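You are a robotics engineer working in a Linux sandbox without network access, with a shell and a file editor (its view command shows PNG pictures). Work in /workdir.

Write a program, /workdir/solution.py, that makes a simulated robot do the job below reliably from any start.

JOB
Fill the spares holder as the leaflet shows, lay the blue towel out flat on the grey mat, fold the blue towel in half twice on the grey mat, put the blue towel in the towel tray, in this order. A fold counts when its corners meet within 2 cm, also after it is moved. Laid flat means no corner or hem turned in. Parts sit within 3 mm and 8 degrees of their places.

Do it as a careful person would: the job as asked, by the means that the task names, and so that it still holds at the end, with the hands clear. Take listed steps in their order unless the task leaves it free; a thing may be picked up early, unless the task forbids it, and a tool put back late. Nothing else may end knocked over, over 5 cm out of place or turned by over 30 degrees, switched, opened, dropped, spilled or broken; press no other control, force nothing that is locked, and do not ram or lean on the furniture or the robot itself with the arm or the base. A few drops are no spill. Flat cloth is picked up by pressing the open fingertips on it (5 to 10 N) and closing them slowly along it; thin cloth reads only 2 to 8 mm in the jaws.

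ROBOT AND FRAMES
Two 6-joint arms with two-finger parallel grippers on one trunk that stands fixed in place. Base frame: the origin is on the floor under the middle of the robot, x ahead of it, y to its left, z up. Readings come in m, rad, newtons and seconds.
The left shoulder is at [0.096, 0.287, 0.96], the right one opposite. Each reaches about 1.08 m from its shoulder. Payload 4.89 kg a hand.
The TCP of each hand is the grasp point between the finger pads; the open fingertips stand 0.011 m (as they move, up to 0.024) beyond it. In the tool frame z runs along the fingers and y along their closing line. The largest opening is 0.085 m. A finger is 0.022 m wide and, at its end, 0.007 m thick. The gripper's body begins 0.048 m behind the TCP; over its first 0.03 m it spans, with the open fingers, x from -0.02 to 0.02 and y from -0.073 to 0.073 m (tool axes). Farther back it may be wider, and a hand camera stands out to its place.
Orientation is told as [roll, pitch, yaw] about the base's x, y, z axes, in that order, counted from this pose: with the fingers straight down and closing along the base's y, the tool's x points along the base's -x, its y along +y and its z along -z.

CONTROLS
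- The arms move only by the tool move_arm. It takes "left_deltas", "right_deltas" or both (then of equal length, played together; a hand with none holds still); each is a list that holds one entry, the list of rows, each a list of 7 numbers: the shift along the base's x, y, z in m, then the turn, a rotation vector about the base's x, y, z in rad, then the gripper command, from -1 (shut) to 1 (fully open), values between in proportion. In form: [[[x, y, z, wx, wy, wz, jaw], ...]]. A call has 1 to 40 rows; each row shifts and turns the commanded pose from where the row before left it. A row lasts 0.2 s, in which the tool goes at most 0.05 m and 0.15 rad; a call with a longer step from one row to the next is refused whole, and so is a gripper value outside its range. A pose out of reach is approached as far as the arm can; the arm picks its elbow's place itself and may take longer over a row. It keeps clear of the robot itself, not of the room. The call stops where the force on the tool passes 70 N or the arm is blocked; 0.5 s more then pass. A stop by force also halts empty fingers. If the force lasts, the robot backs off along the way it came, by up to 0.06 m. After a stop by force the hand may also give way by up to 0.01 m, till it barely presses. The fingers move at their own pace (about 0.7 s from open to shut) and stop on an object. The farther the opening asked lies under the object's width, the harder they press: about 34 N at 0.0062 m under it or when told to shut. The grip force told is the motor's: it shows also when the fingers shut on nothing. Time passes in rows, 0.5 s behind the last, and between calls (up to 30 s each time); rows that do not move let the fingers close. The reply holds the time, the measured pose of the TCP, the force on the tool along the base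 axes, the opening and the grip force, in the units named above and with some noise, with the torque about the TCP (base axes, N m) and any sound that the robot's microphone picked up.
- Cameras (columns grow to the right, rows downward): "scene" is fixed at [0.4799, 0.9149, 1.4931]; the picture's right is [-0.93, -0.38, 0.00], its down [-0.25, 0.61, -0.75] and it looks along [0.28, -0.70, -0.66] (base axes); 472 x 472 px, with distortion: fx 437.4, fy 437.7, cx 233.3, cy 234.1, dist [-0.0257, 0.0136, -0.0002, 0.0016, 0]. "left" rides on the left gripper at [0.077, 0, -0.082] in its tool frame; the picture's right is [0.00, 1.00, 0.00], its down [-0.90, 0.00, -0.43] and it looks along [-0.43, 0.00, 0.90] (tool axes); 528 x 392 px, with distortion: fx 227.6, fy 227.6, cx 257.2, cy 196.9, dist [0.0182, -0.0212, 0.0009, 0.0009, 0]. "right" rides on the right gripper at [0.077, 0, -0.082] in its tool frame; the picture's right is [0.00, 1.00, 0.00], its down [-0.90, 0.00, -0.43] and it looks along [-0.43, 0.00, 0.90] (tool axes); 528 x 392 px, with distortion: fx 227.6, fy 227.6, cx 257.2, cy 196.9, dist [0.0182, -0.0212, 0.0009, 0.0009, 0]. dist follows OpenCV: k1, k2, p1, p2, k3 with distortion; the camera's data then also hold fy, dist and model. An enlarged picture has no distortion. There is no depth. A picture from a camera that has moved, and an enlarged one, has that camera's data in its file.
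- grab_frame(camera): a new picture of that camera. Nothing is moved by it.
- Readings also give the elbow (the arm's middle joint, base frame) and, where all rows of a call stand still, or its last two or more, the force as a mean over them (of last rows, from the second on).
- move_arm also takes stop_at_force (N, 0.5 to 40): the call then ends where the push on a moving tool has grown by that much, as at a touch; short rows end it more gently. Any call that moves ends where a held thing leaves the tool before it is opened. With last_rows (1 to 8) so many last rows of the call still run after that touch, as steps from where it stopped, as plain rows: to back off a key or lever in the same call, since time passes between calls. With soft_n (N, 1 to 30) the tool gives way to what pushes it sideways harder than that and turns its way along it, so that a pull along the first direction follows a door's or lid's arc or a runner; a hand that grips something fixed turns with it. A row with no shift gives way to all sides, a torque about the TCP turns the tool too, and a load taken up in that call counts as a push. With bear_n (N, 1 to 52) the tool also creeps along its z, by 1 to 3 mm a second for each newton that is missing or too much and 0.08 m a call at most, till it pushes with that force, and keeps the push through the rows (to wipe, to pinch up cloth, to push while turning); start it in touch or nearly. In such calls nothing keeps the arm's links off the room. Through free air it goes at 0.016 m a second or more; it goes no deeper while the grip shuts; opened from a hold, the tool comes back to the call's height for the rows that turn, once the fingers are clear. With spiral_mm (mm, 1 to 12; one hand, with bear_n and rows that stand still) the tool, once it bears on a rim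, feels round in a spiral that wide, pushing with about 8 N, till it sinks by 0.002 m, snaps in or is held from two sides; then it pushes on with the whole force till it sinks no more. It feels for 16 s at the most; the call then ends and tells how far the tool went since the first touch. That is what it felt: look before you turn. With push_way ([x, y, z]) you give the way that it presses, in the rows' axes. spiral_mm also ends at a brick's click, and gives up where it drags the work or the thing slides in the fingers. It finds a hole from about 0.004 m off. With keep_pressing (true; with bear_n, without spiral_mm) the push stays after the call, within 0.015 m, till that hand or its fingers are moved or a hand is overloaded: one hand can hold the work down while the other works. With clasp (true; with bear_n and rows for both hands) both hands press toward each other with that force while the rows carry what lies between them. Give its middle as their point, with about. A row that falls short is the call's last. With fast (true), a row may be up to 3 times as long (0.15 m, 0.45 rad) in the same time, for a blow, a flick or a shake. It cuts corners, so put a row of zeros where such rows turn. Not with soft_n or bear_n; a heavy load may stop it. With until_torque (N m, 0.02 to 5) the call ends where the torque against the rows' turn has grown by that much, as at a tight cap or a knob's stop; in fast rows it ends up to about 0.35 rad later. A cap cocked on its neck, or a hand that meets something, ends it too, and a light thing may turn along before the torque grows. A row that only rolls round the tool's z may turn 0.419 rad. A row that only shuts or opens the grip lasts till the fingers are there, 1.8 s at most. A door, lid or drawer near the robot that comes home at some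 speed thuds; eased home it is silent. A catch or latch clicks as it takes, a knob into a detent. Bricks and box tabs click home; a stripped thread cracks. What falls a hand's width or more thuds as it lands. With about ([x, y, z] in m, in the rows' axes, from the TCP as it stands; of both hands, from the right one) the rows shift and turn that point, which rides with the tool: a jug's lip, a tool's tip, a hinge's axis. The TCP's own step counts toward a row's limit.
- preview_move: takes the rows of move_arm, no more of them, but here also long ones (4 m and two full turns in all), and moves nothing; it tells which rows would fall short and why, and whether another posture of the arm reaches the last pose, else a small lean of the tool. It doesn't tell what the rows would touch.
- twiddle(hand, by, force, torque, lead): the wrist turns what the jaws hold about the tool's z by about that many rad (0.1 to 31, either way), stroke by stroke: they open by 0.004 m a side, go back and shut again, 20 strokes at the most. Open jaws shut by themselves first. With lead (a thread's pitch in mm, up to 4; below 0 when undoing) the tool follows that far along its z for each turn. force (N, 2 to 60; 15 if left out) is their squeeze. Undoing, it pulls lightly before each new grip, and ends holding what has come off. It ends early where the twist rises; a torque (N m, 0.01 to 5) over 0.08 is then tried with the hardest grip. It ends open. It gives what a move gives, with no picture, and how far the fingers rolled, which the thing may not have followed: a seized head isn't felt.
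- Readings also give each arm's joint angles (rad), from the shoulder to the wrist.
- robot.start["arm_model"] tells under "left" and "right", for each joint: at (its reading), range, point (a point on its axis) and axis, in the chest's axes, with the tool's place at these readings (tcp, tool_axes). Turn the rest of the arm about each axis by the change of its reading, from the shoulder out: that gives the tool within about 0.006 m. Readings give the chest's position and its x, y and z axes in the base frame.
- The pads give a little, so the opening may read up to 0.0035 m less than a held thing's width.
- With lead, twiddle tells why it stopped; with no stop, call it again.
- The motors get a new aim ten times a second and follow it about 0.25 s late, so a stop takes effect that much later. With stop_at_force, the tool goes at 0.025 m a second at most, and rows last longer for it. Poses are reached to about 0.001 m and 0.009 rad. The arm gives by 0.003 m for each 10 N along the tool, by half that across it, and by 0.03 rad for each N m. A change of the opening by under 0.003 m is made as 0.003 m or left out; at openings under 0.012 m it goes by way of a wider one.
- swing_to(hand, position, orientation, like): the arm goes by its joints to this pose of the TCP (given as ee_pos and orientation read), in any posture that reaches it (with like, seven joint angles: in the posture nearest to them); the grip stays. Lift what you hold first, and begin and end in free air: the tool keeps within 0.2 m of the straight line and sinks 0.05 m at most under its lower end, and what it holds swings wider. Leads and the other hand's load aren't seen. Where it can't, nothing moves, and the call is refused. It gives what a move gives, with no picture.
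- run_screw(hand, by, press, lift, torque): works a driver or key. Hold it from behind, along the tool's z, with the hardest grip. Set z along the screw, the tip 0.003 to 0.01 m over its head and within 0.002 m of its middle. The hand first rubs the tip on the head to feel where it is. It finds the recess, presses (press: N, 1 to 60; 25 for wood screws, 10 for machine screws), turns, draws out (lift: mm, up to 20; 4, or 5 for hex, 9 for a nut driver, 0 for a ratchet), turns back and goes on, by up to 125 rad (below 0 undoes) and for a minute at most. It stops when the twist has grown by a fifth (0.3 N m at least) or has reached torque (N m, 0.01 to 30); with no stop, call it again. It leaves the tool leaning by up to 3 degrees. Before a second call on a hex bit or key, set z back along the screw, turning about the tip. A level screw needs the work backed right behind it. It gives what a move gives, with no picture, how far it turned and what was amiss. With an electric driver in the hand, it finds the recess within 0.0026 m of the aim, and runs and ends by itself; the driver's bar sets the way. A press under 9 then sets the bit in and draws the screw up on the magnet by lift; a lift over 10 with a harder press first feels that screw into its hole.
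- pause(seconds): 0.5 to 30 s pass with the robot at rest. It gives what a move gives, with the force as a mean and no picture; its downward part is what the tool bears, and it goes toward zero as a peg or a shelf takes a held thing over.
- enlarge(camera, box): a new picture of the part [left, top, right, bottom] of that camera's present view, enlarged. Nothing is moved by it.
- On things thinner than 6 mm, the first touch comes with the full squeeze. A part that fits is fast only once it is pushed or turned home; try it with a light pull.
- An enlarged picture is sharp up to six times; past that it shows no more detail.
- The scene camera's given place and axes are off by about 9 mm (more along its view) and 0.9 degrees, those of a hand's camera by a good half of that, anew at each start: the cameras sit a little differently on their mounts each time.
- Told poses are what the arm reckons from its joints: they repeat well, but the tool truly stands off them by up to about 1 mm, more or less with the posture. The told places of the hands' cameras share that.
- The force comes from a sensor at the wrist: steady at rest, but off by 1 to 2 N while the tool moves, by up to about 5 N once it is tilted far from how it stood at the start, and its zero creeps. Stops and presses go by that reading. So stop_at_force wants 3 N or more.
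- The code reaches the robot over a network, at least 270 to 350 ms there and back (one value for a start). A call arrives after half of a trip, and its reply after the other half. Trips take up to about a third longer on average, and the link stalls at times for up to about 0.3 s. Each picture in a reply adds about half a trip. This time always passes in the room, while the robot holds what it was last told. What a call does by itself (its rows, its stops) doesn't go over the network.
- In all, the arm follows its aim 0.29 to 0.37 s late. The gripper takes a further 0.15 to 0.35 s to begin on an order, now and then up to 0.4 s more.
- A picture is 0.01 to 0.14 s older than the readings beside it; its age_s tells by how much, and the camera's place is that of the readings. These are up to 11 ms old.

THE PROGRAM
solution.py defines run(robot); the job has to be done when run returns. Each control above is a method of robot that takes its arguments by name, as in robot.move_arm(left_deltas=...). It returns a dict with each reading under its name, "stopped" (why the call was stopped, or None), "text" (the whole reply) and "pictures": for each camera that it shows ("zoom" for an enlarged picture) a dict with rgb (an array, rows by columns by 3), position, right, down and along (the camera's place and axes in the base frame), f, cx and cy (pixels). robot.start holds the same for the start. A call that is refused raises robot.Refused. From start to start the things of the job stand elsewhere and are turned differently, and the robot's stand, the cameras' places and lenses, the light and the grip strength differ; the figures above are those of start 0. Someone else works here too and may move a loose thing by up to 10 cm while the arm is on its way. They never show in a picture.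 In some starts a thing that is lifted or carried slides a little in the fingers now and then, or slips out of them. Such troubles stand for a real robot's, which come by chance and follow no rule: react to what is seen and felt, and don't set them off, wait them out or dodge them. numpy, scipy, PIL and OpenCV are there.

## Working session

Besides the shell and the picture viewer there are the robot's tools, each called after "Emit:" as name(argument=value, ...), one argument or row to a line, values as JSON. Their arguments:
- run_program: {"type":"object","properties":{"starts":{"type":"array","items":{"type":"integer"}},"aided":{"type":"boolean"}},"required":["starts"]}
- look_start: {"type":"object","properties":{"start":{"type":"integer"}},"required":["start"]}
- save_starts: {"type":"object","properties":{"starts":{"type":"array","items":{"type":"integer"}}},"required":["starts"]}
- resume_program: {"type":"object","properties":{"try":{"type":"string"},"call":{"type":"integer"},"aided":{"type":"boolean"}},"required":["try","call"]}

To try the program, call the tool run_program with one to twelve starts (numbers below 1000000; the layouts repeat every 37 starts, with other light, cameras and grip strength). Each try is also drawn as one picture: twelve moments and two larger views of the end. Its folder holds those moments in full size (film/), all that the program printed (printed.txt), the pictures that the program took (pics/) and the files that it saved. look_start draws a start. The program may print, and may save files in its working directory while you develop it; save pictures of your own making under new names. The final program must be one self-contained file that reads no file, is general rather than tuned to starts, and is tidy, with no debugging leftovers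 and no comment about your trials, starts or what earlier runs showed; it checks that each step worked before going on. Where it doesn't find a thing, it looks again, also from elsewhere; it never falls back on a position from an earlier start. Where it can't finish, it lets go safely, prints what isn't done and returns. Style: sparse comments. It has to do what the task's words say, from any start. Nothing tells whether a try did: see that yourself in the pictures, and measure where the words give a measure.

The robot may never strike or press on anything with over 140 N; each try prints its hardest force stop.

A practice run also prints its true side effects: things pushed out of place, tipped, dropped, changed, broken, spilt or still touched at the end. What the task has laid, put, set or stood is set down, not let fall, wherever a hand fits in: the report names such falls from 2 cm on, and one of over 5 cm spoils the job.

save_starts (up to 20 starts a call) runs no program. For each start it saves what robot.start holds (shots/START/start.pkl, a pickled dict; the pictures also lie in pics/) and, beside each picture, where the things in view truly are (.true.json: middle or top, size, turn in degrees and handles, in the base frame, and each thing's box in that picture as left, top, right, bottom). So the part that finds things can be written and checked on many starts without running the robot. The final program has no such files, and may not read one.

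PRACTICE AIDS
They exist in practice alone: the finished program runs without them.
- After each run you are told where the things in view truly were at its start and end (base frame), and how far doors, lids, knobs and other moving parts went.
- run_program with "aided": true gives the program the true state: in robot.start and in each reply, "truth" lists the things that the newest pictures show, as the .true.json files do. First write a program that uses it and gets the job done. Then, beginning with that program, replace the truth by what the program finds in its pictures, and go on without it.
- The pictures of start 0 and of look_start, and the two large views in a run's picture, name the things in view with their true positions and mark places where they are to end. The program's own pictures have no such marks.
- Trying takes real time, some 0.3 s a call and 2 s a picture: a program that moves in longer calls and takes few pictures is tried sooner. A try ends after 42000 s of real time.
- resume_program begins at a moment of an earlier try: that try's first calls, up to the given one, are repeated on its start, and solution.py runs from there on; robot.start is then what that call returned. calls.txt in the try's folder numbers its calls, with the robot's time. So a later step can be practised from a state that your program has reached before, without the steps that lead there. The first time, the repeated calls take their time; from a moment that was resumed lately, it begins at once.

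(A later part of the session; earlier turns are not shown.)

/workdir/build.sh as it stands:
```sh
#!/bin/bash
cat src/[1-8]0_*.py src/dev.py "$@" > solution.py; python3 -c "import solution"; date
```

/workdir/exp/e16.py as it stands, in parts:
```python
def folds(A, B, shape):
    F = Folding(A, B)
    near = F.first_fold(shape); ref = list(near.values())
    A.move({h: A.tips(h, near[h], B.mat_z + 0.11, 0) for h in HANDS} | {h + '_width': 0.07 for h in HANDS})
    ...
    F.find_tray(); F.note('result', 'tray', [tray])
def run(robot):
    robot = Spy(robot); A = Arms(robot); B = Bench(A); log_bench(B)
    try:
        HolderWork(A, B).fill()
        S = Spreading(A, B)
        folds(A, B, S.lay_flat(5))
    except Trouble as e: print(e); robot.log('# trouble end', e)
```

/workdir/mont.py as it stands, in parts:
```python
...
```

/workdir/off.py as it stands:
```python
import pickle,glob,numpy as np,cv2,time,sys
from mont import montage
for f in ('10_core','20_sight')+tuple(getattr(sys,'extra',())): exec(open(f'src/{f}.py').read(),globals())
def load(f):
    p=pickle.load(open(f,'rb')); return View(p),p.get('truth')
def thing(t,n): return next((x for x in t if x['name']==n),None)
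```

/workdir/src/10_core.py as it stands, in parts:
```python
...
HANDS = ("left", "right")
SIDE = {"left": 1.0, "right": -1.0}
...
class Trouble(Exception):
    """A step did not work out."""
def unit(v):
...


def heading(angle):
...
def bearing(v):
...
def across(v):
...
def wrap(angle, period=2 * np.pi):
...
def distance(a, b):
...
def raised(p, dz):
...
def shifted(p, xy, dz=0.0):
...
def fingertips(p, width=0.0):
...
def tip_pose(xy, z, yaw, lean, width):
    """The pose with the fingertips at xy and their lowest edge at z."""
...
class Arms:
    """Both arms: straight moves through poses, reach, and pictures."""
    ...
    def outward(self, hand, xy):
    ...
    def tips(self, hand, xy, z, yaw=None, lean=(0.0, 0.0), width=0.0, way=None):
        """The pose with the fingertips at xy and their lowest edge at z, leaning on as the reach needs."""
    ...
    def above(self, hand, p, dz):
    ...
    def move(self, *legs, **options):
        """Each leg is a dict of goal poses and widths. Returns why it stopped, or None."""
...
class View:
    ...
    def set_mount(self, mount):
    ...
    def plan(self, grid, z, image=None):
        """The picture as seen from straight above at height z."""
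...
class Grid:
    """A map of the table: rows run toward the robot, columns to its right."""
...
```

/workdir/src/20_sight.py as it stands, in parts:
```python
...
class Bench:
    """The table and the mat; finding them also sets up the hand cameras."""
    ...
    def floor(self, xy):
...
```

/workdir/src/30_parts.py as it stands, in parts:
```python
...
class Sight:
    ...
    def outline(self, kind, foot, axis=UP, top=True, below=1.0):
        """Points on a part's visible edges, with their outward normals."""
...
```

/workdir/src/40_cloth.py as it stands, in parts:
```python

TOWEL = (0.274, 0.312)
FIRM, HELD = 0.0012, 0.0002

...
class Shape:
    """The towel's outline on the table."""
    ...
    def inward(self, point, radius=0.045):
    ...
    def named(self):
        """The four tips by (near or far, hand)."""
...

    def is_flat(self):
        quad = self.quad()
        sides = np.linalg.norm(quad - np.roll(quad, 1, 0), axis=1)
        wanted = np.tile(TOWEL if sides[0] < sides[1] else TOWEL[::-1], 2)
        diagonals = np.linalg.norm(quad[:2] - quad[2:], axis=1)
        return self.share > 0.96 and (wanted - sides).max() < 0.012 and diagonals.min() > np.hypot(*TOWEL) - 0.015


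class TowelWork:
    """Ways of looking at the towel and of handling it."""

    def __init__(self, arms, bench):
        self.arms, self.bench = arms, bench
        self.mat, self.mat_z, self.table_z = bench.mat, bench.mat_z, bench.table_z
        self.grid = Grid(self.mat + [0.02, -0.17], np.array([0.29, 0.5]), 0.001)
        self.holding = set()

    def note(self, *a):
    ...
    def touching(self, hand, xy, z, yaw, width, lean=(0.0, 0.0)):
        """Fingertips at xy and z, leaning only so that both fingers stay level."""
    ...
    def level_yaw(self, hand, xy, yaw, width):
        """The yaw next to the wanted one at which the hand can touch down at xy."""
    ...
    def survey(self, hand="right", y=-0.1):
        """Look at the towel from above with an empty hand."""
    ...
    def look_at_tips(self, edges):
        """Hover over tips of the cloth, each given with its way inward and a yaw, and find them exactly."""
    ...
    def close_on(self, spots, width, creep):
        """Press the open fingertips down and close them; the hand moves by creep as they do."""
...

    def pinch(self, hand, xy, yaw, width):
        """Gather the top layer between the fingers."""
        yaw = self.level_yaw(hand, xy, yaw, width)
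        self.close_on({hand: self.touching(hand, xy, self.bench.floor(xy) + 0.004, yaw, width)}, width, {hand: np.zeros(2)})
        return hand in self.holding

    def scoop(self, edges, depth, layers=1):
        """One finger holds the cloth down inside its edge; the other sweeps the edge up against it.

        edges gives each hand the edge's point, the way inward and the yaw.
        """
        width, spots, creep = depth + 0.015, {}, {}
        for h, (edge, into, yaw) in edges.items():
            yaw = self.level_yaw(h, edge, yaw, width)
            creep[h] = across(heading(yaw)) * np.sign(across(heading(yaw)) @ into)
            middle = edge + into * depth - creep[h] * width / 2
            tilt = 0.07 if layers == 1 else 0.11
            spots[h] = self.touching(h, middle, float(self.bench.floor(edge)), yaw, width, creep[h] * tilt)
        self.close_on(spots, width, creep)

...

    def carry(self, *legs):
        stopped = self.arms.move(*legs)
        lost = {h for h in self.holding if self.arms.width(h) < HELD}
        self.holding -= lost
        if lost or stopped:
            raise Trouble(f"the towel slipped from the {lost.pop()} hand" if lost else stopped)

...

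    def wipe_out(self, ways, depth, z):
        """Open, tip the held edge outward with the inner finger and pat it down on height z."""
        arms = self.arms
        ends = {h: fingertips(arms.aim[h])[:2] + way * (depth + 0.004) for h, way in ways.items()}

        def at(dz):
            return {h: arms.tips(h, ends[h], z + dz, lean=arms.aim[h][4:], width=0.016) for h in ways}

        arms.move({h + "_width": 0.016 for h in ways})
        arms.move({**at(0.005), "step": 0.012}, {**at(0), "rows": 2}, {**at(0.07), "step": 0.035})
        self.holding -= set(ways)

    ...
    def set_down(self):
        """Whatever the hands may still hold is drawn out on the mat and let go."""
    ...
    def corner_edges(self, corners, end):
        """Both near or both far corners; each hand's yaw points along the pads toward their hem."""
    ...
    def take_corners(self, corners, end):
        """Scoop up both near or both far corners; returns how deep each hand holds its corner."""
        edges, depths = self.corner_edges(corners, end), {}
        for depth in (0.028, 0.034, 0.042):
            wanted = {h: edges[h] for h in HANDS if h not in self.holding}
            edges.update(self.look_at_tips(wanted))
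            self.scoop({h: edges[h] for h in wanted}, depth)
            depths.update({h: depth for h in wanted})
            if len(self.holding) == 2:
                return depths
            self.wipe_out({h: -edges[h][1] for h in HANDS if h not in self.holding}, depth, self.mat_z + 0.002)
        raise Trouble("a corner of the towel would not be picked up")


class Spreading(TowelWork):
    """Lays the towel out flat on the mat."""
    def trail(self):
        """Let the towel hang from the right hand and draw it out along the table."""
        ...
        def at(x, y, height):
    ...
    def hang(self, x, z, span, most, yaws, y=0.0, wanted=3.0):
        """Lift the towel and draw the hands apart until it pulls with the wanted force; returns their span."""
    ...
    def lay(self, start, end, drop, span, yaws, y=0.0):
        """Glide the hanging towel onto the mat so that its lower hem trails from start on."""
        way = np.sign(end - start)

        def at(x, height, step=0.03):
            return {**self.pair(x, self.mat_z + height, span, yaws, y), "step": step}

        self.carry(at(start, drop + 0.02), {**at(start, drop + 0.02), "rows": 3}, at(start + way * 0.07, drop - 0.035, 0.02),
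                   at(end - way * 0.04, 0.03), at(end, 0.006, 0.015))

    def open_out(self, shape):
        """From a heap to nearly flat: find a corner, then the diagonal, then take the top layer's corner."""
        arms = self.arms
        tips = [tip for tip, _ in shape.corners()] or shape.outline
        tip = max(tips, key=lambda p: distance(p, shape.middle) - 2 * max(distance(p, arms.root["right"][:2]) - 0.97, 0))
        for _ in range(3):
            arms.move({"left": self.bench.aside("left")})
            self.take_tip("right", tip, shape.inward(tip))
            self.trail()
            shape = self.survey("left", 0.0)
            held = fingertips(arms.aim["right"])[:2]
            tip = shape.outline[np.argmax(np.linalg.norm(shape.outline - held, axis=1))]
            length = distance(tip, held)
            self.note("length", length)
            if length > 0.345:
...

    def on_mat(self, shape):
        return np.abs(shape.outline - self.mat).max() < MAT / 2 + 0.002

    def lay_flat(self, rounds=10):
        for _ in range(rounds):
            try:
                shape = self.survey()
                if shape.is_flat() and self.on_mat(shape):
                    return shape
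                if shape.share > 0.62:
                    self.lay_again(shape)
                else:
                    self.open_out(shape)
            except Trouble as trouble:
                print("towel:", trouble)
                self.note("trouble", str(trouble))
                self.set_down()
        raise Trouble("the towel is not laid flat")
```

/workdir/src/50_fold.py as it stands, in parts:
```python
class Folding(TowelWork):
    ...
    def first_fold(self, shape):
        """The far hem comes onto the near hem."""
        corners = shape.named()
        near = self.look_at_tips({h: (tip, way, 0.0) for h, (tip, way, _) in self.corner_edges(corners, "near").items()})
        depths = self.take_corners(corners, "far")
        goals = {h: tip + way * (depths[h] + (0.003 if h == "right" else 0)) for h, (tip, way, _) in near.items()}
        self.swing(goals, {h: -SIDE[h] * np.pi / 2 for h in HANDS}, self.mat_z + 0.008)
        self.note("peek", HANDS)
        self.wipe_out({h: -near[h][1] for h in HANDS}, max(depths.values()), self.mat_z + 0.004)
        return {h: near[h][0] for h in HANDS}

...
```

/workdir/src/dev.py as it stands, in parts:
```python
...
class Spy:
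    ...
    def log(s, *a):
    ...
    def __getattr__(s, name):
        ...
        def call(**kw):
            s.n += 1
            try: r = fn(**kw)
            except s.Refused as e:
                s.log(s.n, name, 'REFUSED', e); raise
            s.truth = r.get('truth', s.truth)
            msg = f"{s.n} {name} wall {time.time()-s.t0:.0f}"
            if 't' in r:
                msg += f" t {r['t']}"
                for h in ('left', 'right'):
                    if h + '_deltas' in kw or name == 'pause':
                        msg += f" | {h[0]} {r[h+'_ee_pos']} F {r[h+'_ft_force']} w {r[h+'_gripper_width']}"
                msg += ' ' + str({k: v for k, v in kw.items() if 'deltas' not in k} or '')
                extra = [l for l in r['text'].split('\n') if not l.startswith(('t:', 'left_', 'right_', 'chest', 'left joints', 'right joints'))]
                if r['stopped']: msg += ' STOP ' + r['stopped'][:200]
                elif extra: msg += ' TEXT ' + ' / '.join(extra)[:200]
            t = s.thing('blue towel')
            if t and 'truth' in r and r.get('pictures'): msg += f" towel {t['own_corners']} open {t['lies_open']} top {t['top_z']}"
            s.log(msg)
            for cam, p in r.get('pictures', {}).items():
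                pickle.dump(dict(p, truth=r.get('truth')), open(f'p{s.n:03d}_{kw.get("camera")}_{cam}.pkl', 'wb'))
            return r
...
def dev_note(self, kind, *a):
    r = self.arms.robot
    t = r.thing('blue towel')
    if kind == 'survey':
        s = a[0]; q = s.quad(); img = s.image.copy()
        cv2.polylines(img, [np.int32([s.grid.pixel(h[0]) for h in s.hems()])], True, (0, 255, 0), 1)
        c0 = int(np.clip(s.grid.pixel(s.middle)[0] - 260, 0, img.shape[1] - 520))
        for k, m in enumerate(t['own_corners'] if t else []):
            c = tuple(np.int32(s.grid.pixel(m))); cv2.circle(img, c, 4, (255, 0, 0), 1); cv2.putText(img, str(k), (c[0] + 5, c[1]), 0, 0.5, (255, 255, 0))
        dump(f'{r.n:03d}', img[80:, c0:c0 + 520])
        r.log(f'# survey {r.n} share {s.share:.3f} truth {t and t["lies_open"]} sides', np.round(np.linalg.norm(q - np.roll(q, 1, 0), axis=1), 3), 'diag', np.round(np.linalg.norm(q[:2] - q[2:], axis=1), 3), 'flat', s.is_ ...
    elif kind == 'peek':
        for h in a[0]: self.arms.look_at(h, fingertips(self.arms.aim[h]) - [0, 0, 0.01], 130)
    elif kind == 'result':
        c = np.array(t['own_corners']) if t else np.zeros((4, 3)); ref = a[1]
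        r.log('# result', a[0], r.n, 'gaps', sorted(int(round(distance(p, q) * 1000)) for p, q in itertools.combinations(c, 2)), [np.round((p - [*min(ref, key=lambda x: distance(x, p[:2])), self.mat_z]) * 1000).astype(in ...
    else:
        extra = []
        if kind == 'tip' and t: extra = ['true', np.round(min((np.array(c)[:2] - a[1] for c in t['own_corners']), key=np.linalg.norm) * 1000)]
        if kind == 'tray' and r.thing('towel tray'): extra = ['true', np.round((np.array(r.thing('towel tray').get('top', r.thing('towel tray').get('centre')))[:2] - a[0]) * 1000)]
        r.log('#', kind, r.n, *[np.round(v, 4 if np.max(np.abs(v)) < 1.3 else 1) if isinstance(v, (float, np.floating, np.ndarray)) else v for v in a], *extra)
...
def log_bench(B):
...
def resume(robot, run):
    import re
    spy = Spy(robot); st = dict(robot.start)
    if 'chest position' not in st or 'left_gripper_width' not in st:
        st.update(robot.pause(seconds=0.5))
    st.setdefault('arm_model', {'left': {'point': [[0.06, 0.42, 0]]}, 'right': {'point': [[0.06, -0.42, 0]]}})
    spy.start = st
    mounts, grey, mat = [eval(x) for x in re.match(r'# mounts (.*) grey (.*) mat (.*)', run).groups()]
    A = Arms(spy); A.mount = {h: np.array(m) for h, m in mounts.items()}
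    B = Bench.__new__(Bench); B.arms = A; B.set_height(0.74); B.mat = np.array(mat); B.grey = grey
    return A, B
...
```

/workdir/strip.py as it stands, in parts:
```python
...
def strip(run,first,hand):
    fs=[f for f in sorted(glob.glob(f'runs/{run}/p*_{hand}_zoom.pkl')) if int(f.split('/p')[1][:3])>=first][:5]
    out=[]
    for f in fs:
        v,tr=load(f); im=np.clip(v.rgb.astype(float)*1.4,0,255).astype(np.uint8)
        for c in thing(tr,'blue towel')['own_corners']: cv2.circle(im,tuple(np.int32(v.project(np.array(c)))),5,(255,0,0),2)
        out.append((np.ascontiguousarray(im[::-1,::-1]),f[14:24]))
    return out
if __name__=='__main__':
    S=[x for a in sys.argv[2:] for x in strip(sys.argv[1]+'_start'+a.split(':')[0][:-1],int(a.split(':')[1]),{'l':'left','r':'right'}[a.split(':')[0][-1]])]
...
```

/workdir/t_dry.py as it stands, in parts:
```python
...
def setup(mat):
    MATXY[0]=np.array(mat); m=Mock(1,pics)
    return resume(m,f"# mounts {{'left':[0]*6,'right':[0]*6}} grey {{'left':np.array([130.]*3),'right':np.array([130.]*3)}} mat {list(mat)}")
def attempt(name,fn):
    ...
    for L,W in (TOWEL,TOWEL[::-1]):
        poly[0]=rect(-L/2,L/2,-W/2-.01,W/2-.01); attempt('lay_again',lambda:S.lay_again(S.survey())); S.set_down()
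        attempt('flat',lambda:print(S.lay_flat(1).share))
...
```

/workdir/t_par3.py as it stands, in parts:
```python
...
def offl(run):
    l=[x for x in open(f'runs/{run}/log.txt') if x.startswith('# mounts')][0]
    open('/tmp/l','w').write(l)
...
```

View /workdir/view/a.png

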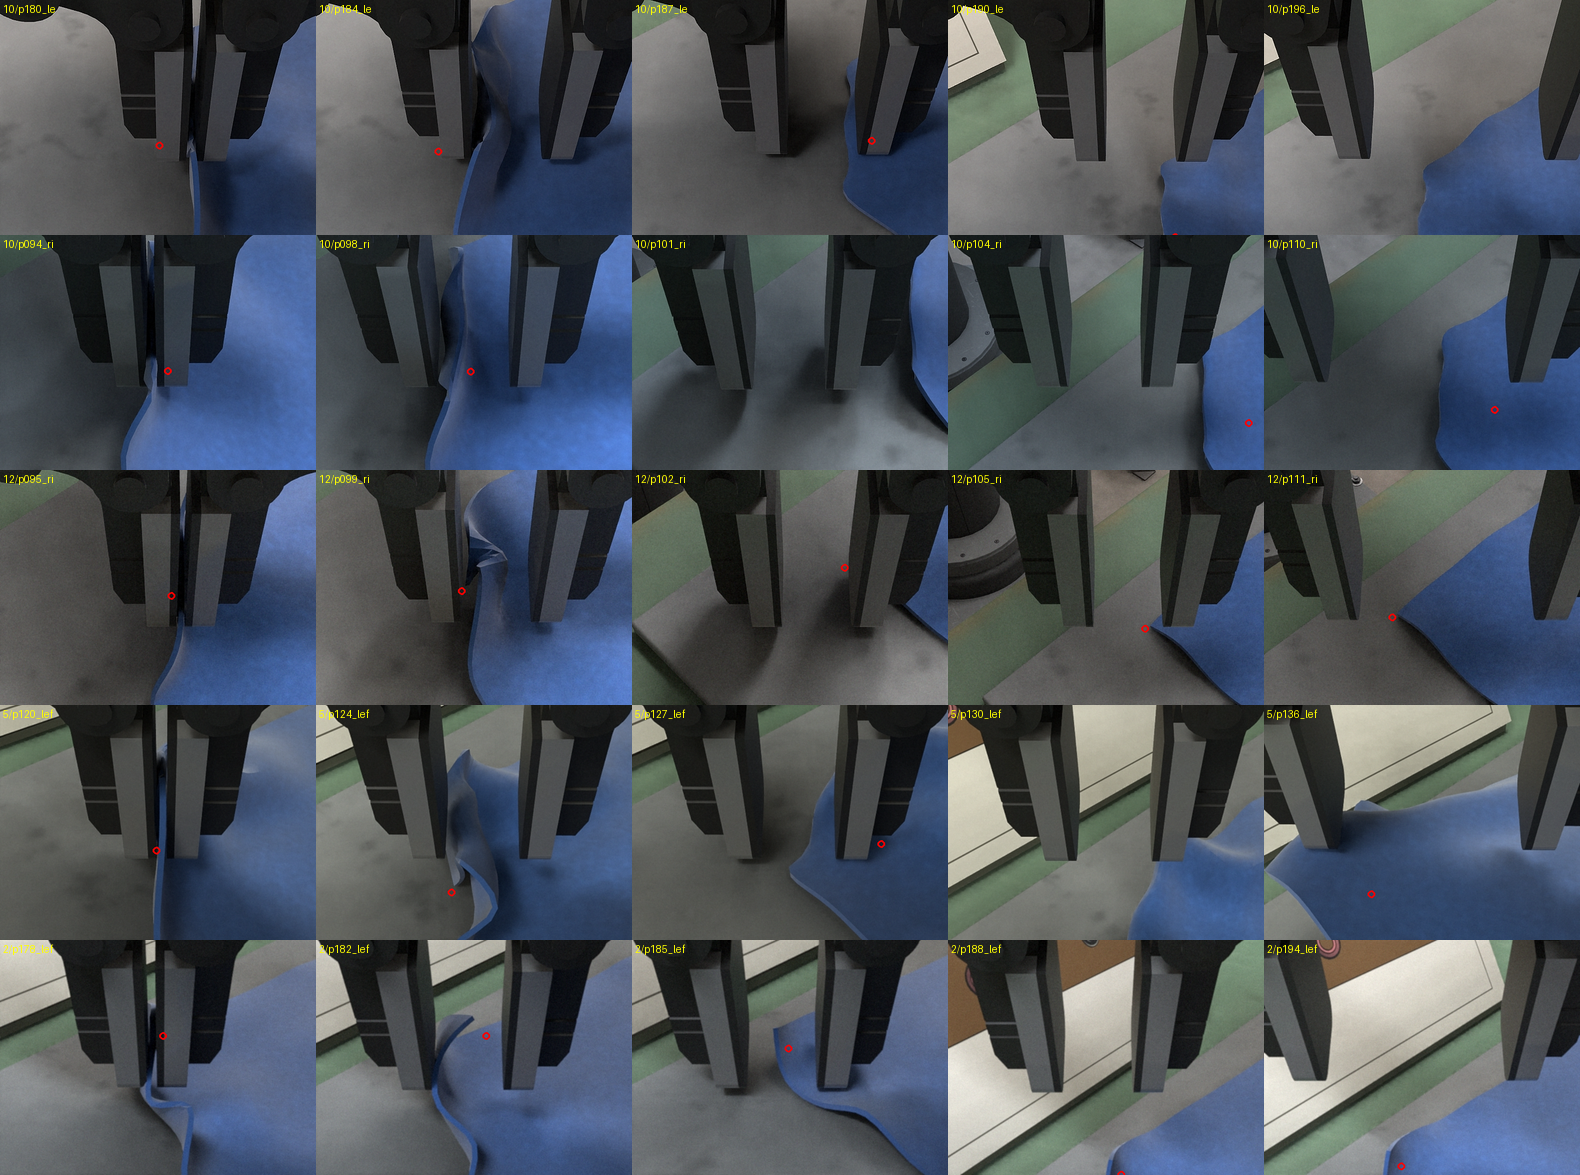

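```bash
cd /workdir
cat > t_flat.py <<'EOF'
import sys; sys.extra=['40_cloth']
from off import *
def square_corners(s):
    quad=s.quad(); out=[]
    for k,tip in enumerate(quad):
        lines=[]
        for nb in (quad[k-1],quad[(k+1)%4]):
            way=unit(nb-tip); d=s.outline-tip
            pts=s.outline[(abs(d@way-0.075)<0.05)&(abs(d@across(way))<0.04)]
            if len(pts)<20: lines.append((across(way),across(way)@tip)); continue
            vx,vy,x,y=cv2.fitLine(np.float32(pts*1000),cv2.DIST_L1,0,0.01,0.01).ravel()
            n=across([vx,vy]); lines.append((n,n@[x,y]/1000))
        out.append(np.linalg.solve([l[0] for l in lines],[l[1] for l in lines]))
    return np.array(out),quad
if __name__=='__main__':
  for f in sorted(glob.glob(f'runs/{sys.argv[1]}*/p*right_right.pkl')):
    v,tr=load(f); t=thing(tr,'blue towel')
    if not t or t['lies_open']<0.93: continue
    d=f.rsplit('/',1)[0]; l=[x for x in open(d+'/log.txt') if x.startswith('# mounts')][0]
    v.set_mount(np.array(eval(l[9:l.index(' grey')])['right'])); mat=np.array(eval(l.split(' mat ')[1]))
    g=Grid(mat+[0.02,-0.17],np.array([0.29,0.5]),0.001); s=Shape(v.plan(g,0.746),g)
    ideal,quad=square_corners(s); k=np.argmax(ideal@[1,1]); ideal=np.roll(ideal,-k,0); quad=np.roll(quad,-k,0)
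    C=np.array(t['own_corners']); o=[]
    for p,q in zip(ideal,quad):
        c=min(C,key=lambda c:distance(c[:2],p)); w=unit(ideal.mean(0)-p)
        o.append('%3.0f/%3.0f z%2.0f'%((q-p)@w*1000,distance(c[:2],p)*1000,(c[2]-.744)*1000))
    print(f[14:21],t['lies_open'],'%.3f'%s.share,' | '.join(o),np.round(np.linalg.norm(ideal-np.roll(ideal,1,0),axis=1)*1000).astype(int))
EOF
python3 t_flat.py 020
```

```text
16/p198 0.99 1.013   0/ 22 z23 |   2/  3 z 1 |  13/ 22 z 3 |   2/  2 z 2 [276 318 276 315]
16/p223 0.98 1.000  -4/  6 z13 |  15/ 15 z 1 |  -0/  4 z 1 |   7/ 16 z15 [277 307 275 313]
16/p247 0.99 1.008   4/ 16 z16 |   6/  6 z 1 |   5/  3 z 1 |   6/  4 z 4 [277 312 278 313]
18/p233 0.97 0.978   3/  9 z12 |  -1/  3 z 1 |  10/ 19 z 1 |   5/  4 z 2 [274 313 270 302]
20/p180 0.93 0.945  -9/ 12 z 9 |  -0/ 23 z10 |   2/  2 z 1 |  10/ 25 z16 [266 294 244 315]
20/p205 1.0 1.011   8/ 12 z 6 |  -0/  5 z 5 |   5/  3 z 1 |   5/  2 z 1 [278 312 275 314]
20/p228 0.97 0.984  -6/  1 z12 |  11/ 12 z 3 |   4/  2 z 1 |   1/  8 z14 [270 301 274 314]
21/p206 1.0 1.010  17/ 35 z10 |   2/  1 z 2 |  11/ 17 z 1 |   4/  8 z10 [276 314 276 317]
21/p223 0.99 1.004  -1/  8 z11 |  16/ 28 z 1 |   6/  3 z 1 |   5/ 15 z16 [272 317 276 312]
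21/p239 0.98 1.000  16/ 35 z12 |   5/  4 z 1 |  11/ 11 z 1 |  -1/  7 z15 [271 313 275 315]
22/p181 0.93 0.949 -12/ 15 z24 |  -0/ 20 z 1 |   2/  2 z 1 |   9/ 22 z10 [259 284 250 319]
22/p197 0.94 0.966  -5/ 31 z18 |   4/  9 z 1 |  12/ 19 z 1 |   6/  5 z 2 [268 295 272 316]
22/p212 0.94 0.950  -2/ 24 z16 |  10/ 14 z 1 |   5/  3 z 1 |  12/ 23 z19 [263 295 268 317]
22/p228 0.99 1.001  10/ 30 z 9 |   4/ 13 z 1 |  12/ 22 z 1 |   3/  5 z 7 [277 306 273 312]
23/p194 0.95 0.962  -2/  3 z11 |   9/ 10 z13 |   7/  4 z15 |   6/  4 z 5 [268 283 277 316]
23/p210 0.98 0.995   7/  6 z 1 |   2/  2 z 1 |   4/  2 z 1 |   3/  2 z 1 [275 307 276 304]
23/p226 0.94 0.968  -0/  8 z12 |   6/  5 z 3 |   2/  1 z 3 |   7/ 11 z 8 [272 297 275 315]
23/p243 0.97 0.986   0/  3 z 7 |   5/  6 z 1 |   6/  3 z 1 |   4/  8 z11 [274 309 272 310]
24/p179 0.96 0.971 -14/ 20 z20 |   1/  2 z 1 |   1/  2 z 2 |   8/ 15 z 9 [253 296 276 317]
24/p196 0.96 0.968   2/  8 z12 |   1/  2 z 1 |   9/ 17 z 1 |   6/  3 z 1 [279 306 269 307]
24/p221 0.95 0.965  -4/  7 z 5 |  10/ 16 z 1 |   2/  1 z 1 |  11/ 26 z10 [265 298 276 316]
25/p198 0.96 0.991   4/ 47 z 1 |   1/  2 z 1 |  11/ 18 z 1 |   2/  3 z 1 [233 319 274 313]
25/p214 0.98 0.999  10/ 12 z 5 |  -1/ 18 z17 |   1/  3 z 1 |  15/ 30 z 7 [277 313 250 317]
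25/p237 0.99 1.016  14/ 13 z 2 |   5/  5 z 1 |  14/ 22 z 1 |   4/  5 z 7 [275 312 276 313]
26/p279 0.93 0.927   6/ 14 z11 |   8/  3 z 5 |   9/  6 z 9 |  -1/ 15 z 7 [301 273 303 244]
26/p296 0.94 0.958  -2/ 15 z20 |   9/ 13 z 1 |   5/  5 z 1 |   5/  4 z 7 [318 269 309 252]
```

```bash
cd /workdir && python3 - <<'EOF'
import pickle
st=pickle.load(open('shots/1/start.pkl','rb')); print(st['arm_model']['right']['range'])
s=open('src/40_cloth.py').read()
def rep(a,b,n=1):
    global s
    assert s.count(a)>=1,a
    s=s.replace(a,b)
def between(a,b,new):
    global s
    i=s.index(a); j=s.index(b,i) if b else len(s); s=s[:i]+new+s[j:]
rep("TOWEL = (0.274, 0.312)\nFIRM, HELD = 0.0012, 0.0002","TOWEL = (0.275, 0.313)\nFIRM, HELD = 0.0012, 0.0002\nNIP, NIP_WIDTH = 0.038, 0.026")
between("    def is_flat(self):","class TowelWork",'''    def hem_crossings(self):
        """Where the hems would meet at each tip of the quad."""
        quad, crossings = self.quad(), []
        for k, tip in enumerate(quad):
            normals, offsets = [], []
            for way in (unit(quad[k - 1] - tip), unit(quad[(k + 1) % 4] - tip)):
                along, aside = np.array([way, across(way)]) @ (self.outline - tip).T
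                points = np.vstack([tip, tip + 0.1 * way, self.outline[(abs(along - 0.075) < 0.05) & (abs(aside) < 0.04)]])
                line = cv2.fitLine(np.float32(points * 1000), cv2.DIST_L1, 0, 0.01, 0.01).ravel()
                normals.append(across(line))
                offsets.append(across(line) @ line[2:] / 1000)
            crossings.append(np.linalg.lstsq(normals, offsets, rcond=None)[0])
        return np.array(crossings)

    def shortfalls(self):
        """By how much the worst side and the worst tip fall short of a flat towel's."""
        ideal = self.hem_crossings()
        sides = np.linalg.norm(ideal - np.roll(ideal, 1, 0), axis=1)
        wanted = np.tile(TOWEL if sides[::2].sum() < sides[1::2].sum() else TOWEL[::-1], 2)
        return (wanted - sides).max(), max((tip - p) @ unit(ideal.mean(0) - p) for tip, p in zip(self.quad(), ideal))

    def is_flat(self):
        side, tip = self.shortfalls()
        return self.share > 0.97 and side < 0.012 and tip < 0.008


''')
between("    def scoop(self","    def carry(self",'''    def gather(self, edges, depth, width, tilt=0.0):
        """One finger holds the cloth down at this depth from its edge; the other sweeps toward it.

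        edges gives each hand the edge's point, the way inward and the yaw.
        """
        spots, creep = {}, {}
        for h, (edge, into, yaw) in edges.items():
            yaw = self.level_yaw(h, edge, yaw, width)
            creep[h] = across(heading(yaw)) * np.sign(across(heading(yaw)) @ into)
            middle = edge + into * depth - creep[h] * width / 2
            spots[h] = self.touching(h, middle, float(self.bench.floor(edge)), yaw, width, creep[h] * tilt)
        self.close_on(spots, width, creep)

    def scoop(self, edges, depth, layers=1):
        """Sweep the edge itself up from the mat."""
        self.gather(edges, depth, depth + 0.015, 0.07 if layers == 1 else 0.11)

    def nip(self, edges):
        """Pinch up a ridge just inside each tip, which spares the tip."""
        for more in (0.0, 0.01, 0.025):
            wanted = {h: edge for h, edge in edges.items() if h not in self.holding}
            if wanted:
                self.gather(self.look_at_tips(wanted), NIP + more, NIP_WIDTH + more)
        if set(edges) - self.holding:
            raise Trouble("a tip of the towel would not be picked up")

    def take_tip(self, hand, tip, into):
        self.nip({hand: (tip, into, wrap(bearing(into) + SIDE[hand] * np.pi / 2))})

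''')
rep('''    def wipe_out(self''','''    def spread(self, ways, width=NIP_WIDTH):
        """Press down and open, which draws the pinched ridge flat; each hand moves its way as it opens."""
        arms = self.arms
        down = {h: raised(arms.aim[h], self.bench.floor(arms.aim[h]) + 0.003 - tip_pose((0, 0), 0, arms.aim[h][3], arms.aim[h][4:], 0)[2] * -1 - arms.aim[h][2]) for h in ways}
        arms.move({**{h: shifted(down[h], -0.006 * way) for h, way in ways.items()}, "step": 0.006})
        arms.move({**{h: arms.aim[h] for h in ways}, "rows": 4}, bear_n=4)

        def opened(w, more=0.0):
            return {**{h: shifted(arms.aim[h], way * (w / 2 + more)) for h, way in ways.items()}, **{h + "_width": w for h in ways}}

        arms.move(opened(0.013), {**opened(width + 0.005), "gently": True, "rows": 4}, {**opened(width + 0.005, 0.008), "rows": 3}, bear_n=4)
        arms.move({**{h: raised(arms.aim[h], 0.015) for h in ways}, "step": 0.008}, {h: arms.above(h, arms.aim[h], 0.08) for h in ways})
        self.holding -= set(ways)

    def wipe_out(self''')
rep('''        down = {h: raised(arms.aim[h], self.bench.floor(arms.aim[h]) + 0.003 - tip_pose((0, 0), 0, arms.aim[h][3], arms.aim[h][4:], 0)[2] * -1 - arms.aim[h][2]) for h in ways}
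        arms.move({**{h: shifted(down[h], -0.006 * way) for h, way in ways.items()}, "step": 0.006})
''','''        spots = {h: fingertips(arms.aim[h])[:2] - 0.008 * way for h, way in ways.items()}
        arms.move({**{h: self.touching(h, xy, self.bench.floor(xy) + 0.004, arms.aim[h][3], 0.0) for h, xy in spots.items()}, "step": 0.007})
''')
rep("for depth in (0.028, 0.034, 0.042):","for depth in (0.032, 0.038, 0.045):")
rep("at(end - way * 0.04, 0.03), at(end, 0.006, 0.015))","at(end - way * 0.04, 0.04), at(end + way * 0.004, 0.022, 0.015))")
between("        for _ in range(3):\n            arms.move({\"left\": self.bench.aside","    def on_mat",'''        for _ in range(4):
            arms.move({"left": self.bench.aside("left")})
            self.take_tip("right", tip, shape.inward(tip))
            self.trail()
            shape = self.survey("left", 0.0)
            held = fingertips(arms.aim["right"])[:2]
            tip = shape.outline[np.argmax(np.linalg.norm(shape.outline - held, axis=1))]
            length = distance(tip, held)
            self.note("length", length)
            if length > 0.335:
                break
            self.spread({"right": np.array([0, -1.0])})
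        else:
            raise Trouble("no corner of the towel was found")
        self.take_tip("left", tip, shape.inward(tip))
        yaws = {h: 0.0 for h in HANDS}
        span = self.hang(self.mat[0] + 0.02, self.mat_z + 0.24, min(length - 0.05, 0.325), 0.385, yaws, -0.02, 1.5)
        self.lay(self.mat[0] + 0.1, self.mat[0] - 0.16, 0.21, span, yaws, -0.02)
        self.spread({"left": np.array([0, 1.0])})
        shape = self.survey("left", 0.05)
        apex = shape.tip(np.array([1.0, 0]))
        band = shape.outline[shape.outline[:, 0] > apex[0] - 0.03]
        spot = np.array([apex[0] + 0.005 - np.ptp(band[:, 1]) / 2, (band[:, 1].min() + band[:, 1].max()) / 2])
        if not any(self.pinch("left", spot - [back, 0], 0.0, width) for back, width in ((0, 0.036), (0.01, 0.055))):
            raise Trouble("the top layer would not be pinched")
        yaws = {"left": np.pi / 4, "right": np.pi / 4}
        span = self.hang(self.mat[0] - 0.1, self.mat_z + 0.34, 0.19, 0.3, yaws)
        self.lay(self.mat[0] - 0.19, self.mat[0] + 0.125, 0.29, span, yaws)
        self.spread({"left": np.zeros(2), "right": unit([1, -1])}, 0.034)

    def lay_again(self, shape, end):
        """Hang the towel by its two near or far corners and lay it down anew."""
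        corners, way = shape.named(), 1 if end == "far" else -1
        self.nip(self.corner_edges(corners, end))
        yaws = {h: -SIDE[h] * (2 - way) * np.pi / 4 for h in HANDS}
        inset, seen = NIP * 0.707, distance(corners[end, "left"], corners[end, "right"])
        start = self.mat[0] - way * 0.18
        span = self.hang(start + way * 0.08, self.mat_z + 0.34, min(seen - 0.015, 0.29) - 2 * inset, 0.33 - 2 * inset, yaws, -0.01)
        length = TOWEL[int(span + 2 * inset < 0.31)]
        self.lay(start, self.mat[0] + way * (length / 2 - inset) - 0.005, length - inset, span, yaws, -0.01)
        self.spread({h: unit([way, SIDE[h]]) for h in HANDS})

''')
rep("self.lay_again(shape)","self.lay_again(shape, self.end)")
open('src/40_cloth.py','w').write(s)
s=open('src/50_fold.py').read()
rep('(0.003 if h == "right" else 0)','(0.005 if h == "right" else 0)')
open('src/50_fold.py','w').write(s)
s=open('src/dev.py').read()
between("        r.log(f'# survey {r.n}","    elif kind == 'peek'",'''        msg = f'# survey {r.n} share {s.share:.3f} truth {t and t["lies_open"]}'
        if s.share > 0.8:
            ideal = s.hem_crossings(); k = np.argmax(ideal @ [1, 1]); ideal = np.roll(ideal, -k, 0)
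            for p, tip in zip(ideal, np.roll(q, -k, 0)):
                c = min(np.array(t['own_corners']), key=lambda c: distance(c[:2], p)) if t else np.array([*p, 0.744])
                msg += ' | %.0f/%.0f z%.0f' % ((tip - p) @ unit(ideal.mean(0) - p) * 1000, distance(c[:2], p) * 1000, (c[2] - .744) * 1000)
            msg += f' {np.round(np.linalg.norm(ideal - np.roll(ideal, 1, 0), axis=1) * 1000).astype(int)} skew {(distance(*ideal[::2]) - distance(*ideal[1::2])) * 1000:.0f} mid {np.round((q.mean(0) - self.mat) * 1000).astype(int)} {"FLAT" * s.is_flat()}'
        r.log(msg)
''')
rep('"FLAT" * s.is_flat()','"FLAT" * bool(s.is_flat())')
open('src/dev.py','w').write(s)
s=open('exp/e16.py').read()
s=s[:s.index('def run')]+'''def run(robot):
    robot = Spy(robot); A = Arms(robot); B = Bench(A); log_bench(B)
    S = Spreading(A, B); S.end = ('near', 'far')[int(abs(robot.start['left_ee_pos'][0]) * 1e4) % 2]; robot.log('# variant', S.end)
    try:
        for _ in range(3):
            try: shape = S.lay_flat(2 if _ == 0 else 1); break
            except Trouble:
                shape = S.survey()
                if shape.share > 0.95: break
        folds(A, B, shape)
    except Trouble as e: print(e); robot.log('# trouble end', e)
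'''
open('exp/e18.py','w').write(s)
s=open('t_dry.py').read()
rep("attempt('lay_again',lambda:S.lay_again(S.survey())); S.set_down()","[(attempt('lay_again',lambda:S.lay_again(S.survey(),e)),S.set_down()) for e in ('near','far')]")
open('t_dry.py','w').write(s)
EOF
./build.sh exp/e18.py && python3 t_dry.py 2>&1 | sort | uniq -c
```

```text
[[-2.96706, 2.96706], [-1.65806, 1.95477], [0.0, 0.0], [0.03491, 2.86234], [-1.15192, 4.76475], [-2.96706, 2.96706], [-3.05433, 3.05433]]
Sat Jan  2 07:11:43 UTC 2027
      1 (0.821, 0.0)
      1 (0.871, -0.1)
      1 (0.871, 0.1)
      3 0.9989195469067672
      3 1.0052860877142025
      6 flat ok
      6 fold1 ok
      6 fold2 ok
     12 lay_again ok
      3 open_out TROUBLE no corner of the towel was found
      1 open_out TROUBLE the left hand can't reach [1.   0.06]
      2 open_out ok
      6 tray ok
```

```bash
cd /workdir && cat > ed.py <<'EOF'
class Ed:
    def __init__(s,p): s.p='/workdir/'+p; s.s=open(s.p).read()
    def rep(s,a,b):
        assert s.s.count(a)>=1,a
        s.s=s.s.replace(a,b); return s
    def between(s,a,b,new):
        i=s.s.index(a); j=s.s.index(b,i) if b else len(s.s); s.s=s.s[:i]+new+s.s[j:]; return s
    def save(s): open(s.p,'w').write(s.s)
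EOF
python3 - <<'EOF'
from ed import Ed
e=Ed('src/40_cloth.py')
e.between("        spot = np.array([apex[0] + 0.005","    def lay_again",'''        overlap = np.array([apex[0] + 0.03 - np.ptp(band[:, 1]) / 2, (band[:, 1].min() + band[:, 1].max()) / 2])
        for more in (0.0, 0.015):
            if "left" not in self.holding:
                self.gather({"left": (overlap, np.array([-1.0, 0]), -np.pi / 2)}, NIP + more, NIP_WIDTH + more)
        if "left" not in self.holding:
            raise Trouble("the top layer would not be pinched")
        yaws = {h: -SIDE[h] * np.pi / 4 for h in HANDS}
        span = self.hang(self.mat[0] - 0.1, self.mat_z + 0.34, 0.18, 0.3, yaws)
        self.lay(self.mat[0] - 0.19, self.mat[0] + 0.115, 0.29, span, yaws)
        self.spread({h: unit([1, SIDE[h]]) for h in HANDS})

''')
e.between("    def pinch(self","    def gather","")
e.rep('''        self.nip({hand: (tip, into, wrap(bearing(into) + SIDE[hand] * np.pi / 2))})''','''        radial = bearing(self.arms.outward(hand, tip))
        self.nip({hand: (tip, into, radial + np.clip(wrap(bearing(into) + SIDE[hand] * np.pi / 2 - radial), -2.7, 2.7))})''')
e.rep("def spread(self, ways, width=NIP_WIDTH):","def spread(self, ways):").rep("opened(width + 0.005","opened(NIP_WIDTH + 0.005")
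e.save()
EOF
./build.sh exp/e18.py && python3 t_dry.py 2>&1 | sort | uniq -c; grep -E '^# grip' /tmp/m/log.txt | sort -k4 | cut -d' ' -f4- | uniq | head -20
```

```text
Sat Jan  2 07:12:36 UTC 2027
      1 (0.821, 0.0)
      1 (0.871, -0.1)
      1 (0.871, 0.1)
      3 0.9989195469067672
      3 1.0052860877142025
      6 flat ok
      6 fold1 ok
      6 fold2 ok
     12 lay_again ok
      3 open_out TROUBLE no corner of the towel was found
      3 open_out ok
      6 tray ok
0.026 [('left', 0.002, 0.0), ('right', 0.002, 0.0)]
0.026 [('left', 0.002, 0.0)]
0.026 [('left', 0.002, 0.08), ('right', 0.002, 0.06)]
0.026 [('left', 0.002, 0.2), ('right', 0.002, 0.16)]
0.026 [('right', 0.002, 0.0)]
0.043 [('right', 0.002, 0.11)]
0.047 [('left', 0.002, 0.11)]
0.047 [('left', 0.002, 0.17), ('right', 0.002, 0.16)]
0.047 [('left', 0.002, 0.27), ('right', 0.002, 0.25)]
0.055 [('right', 0.002, 0.11)]
```

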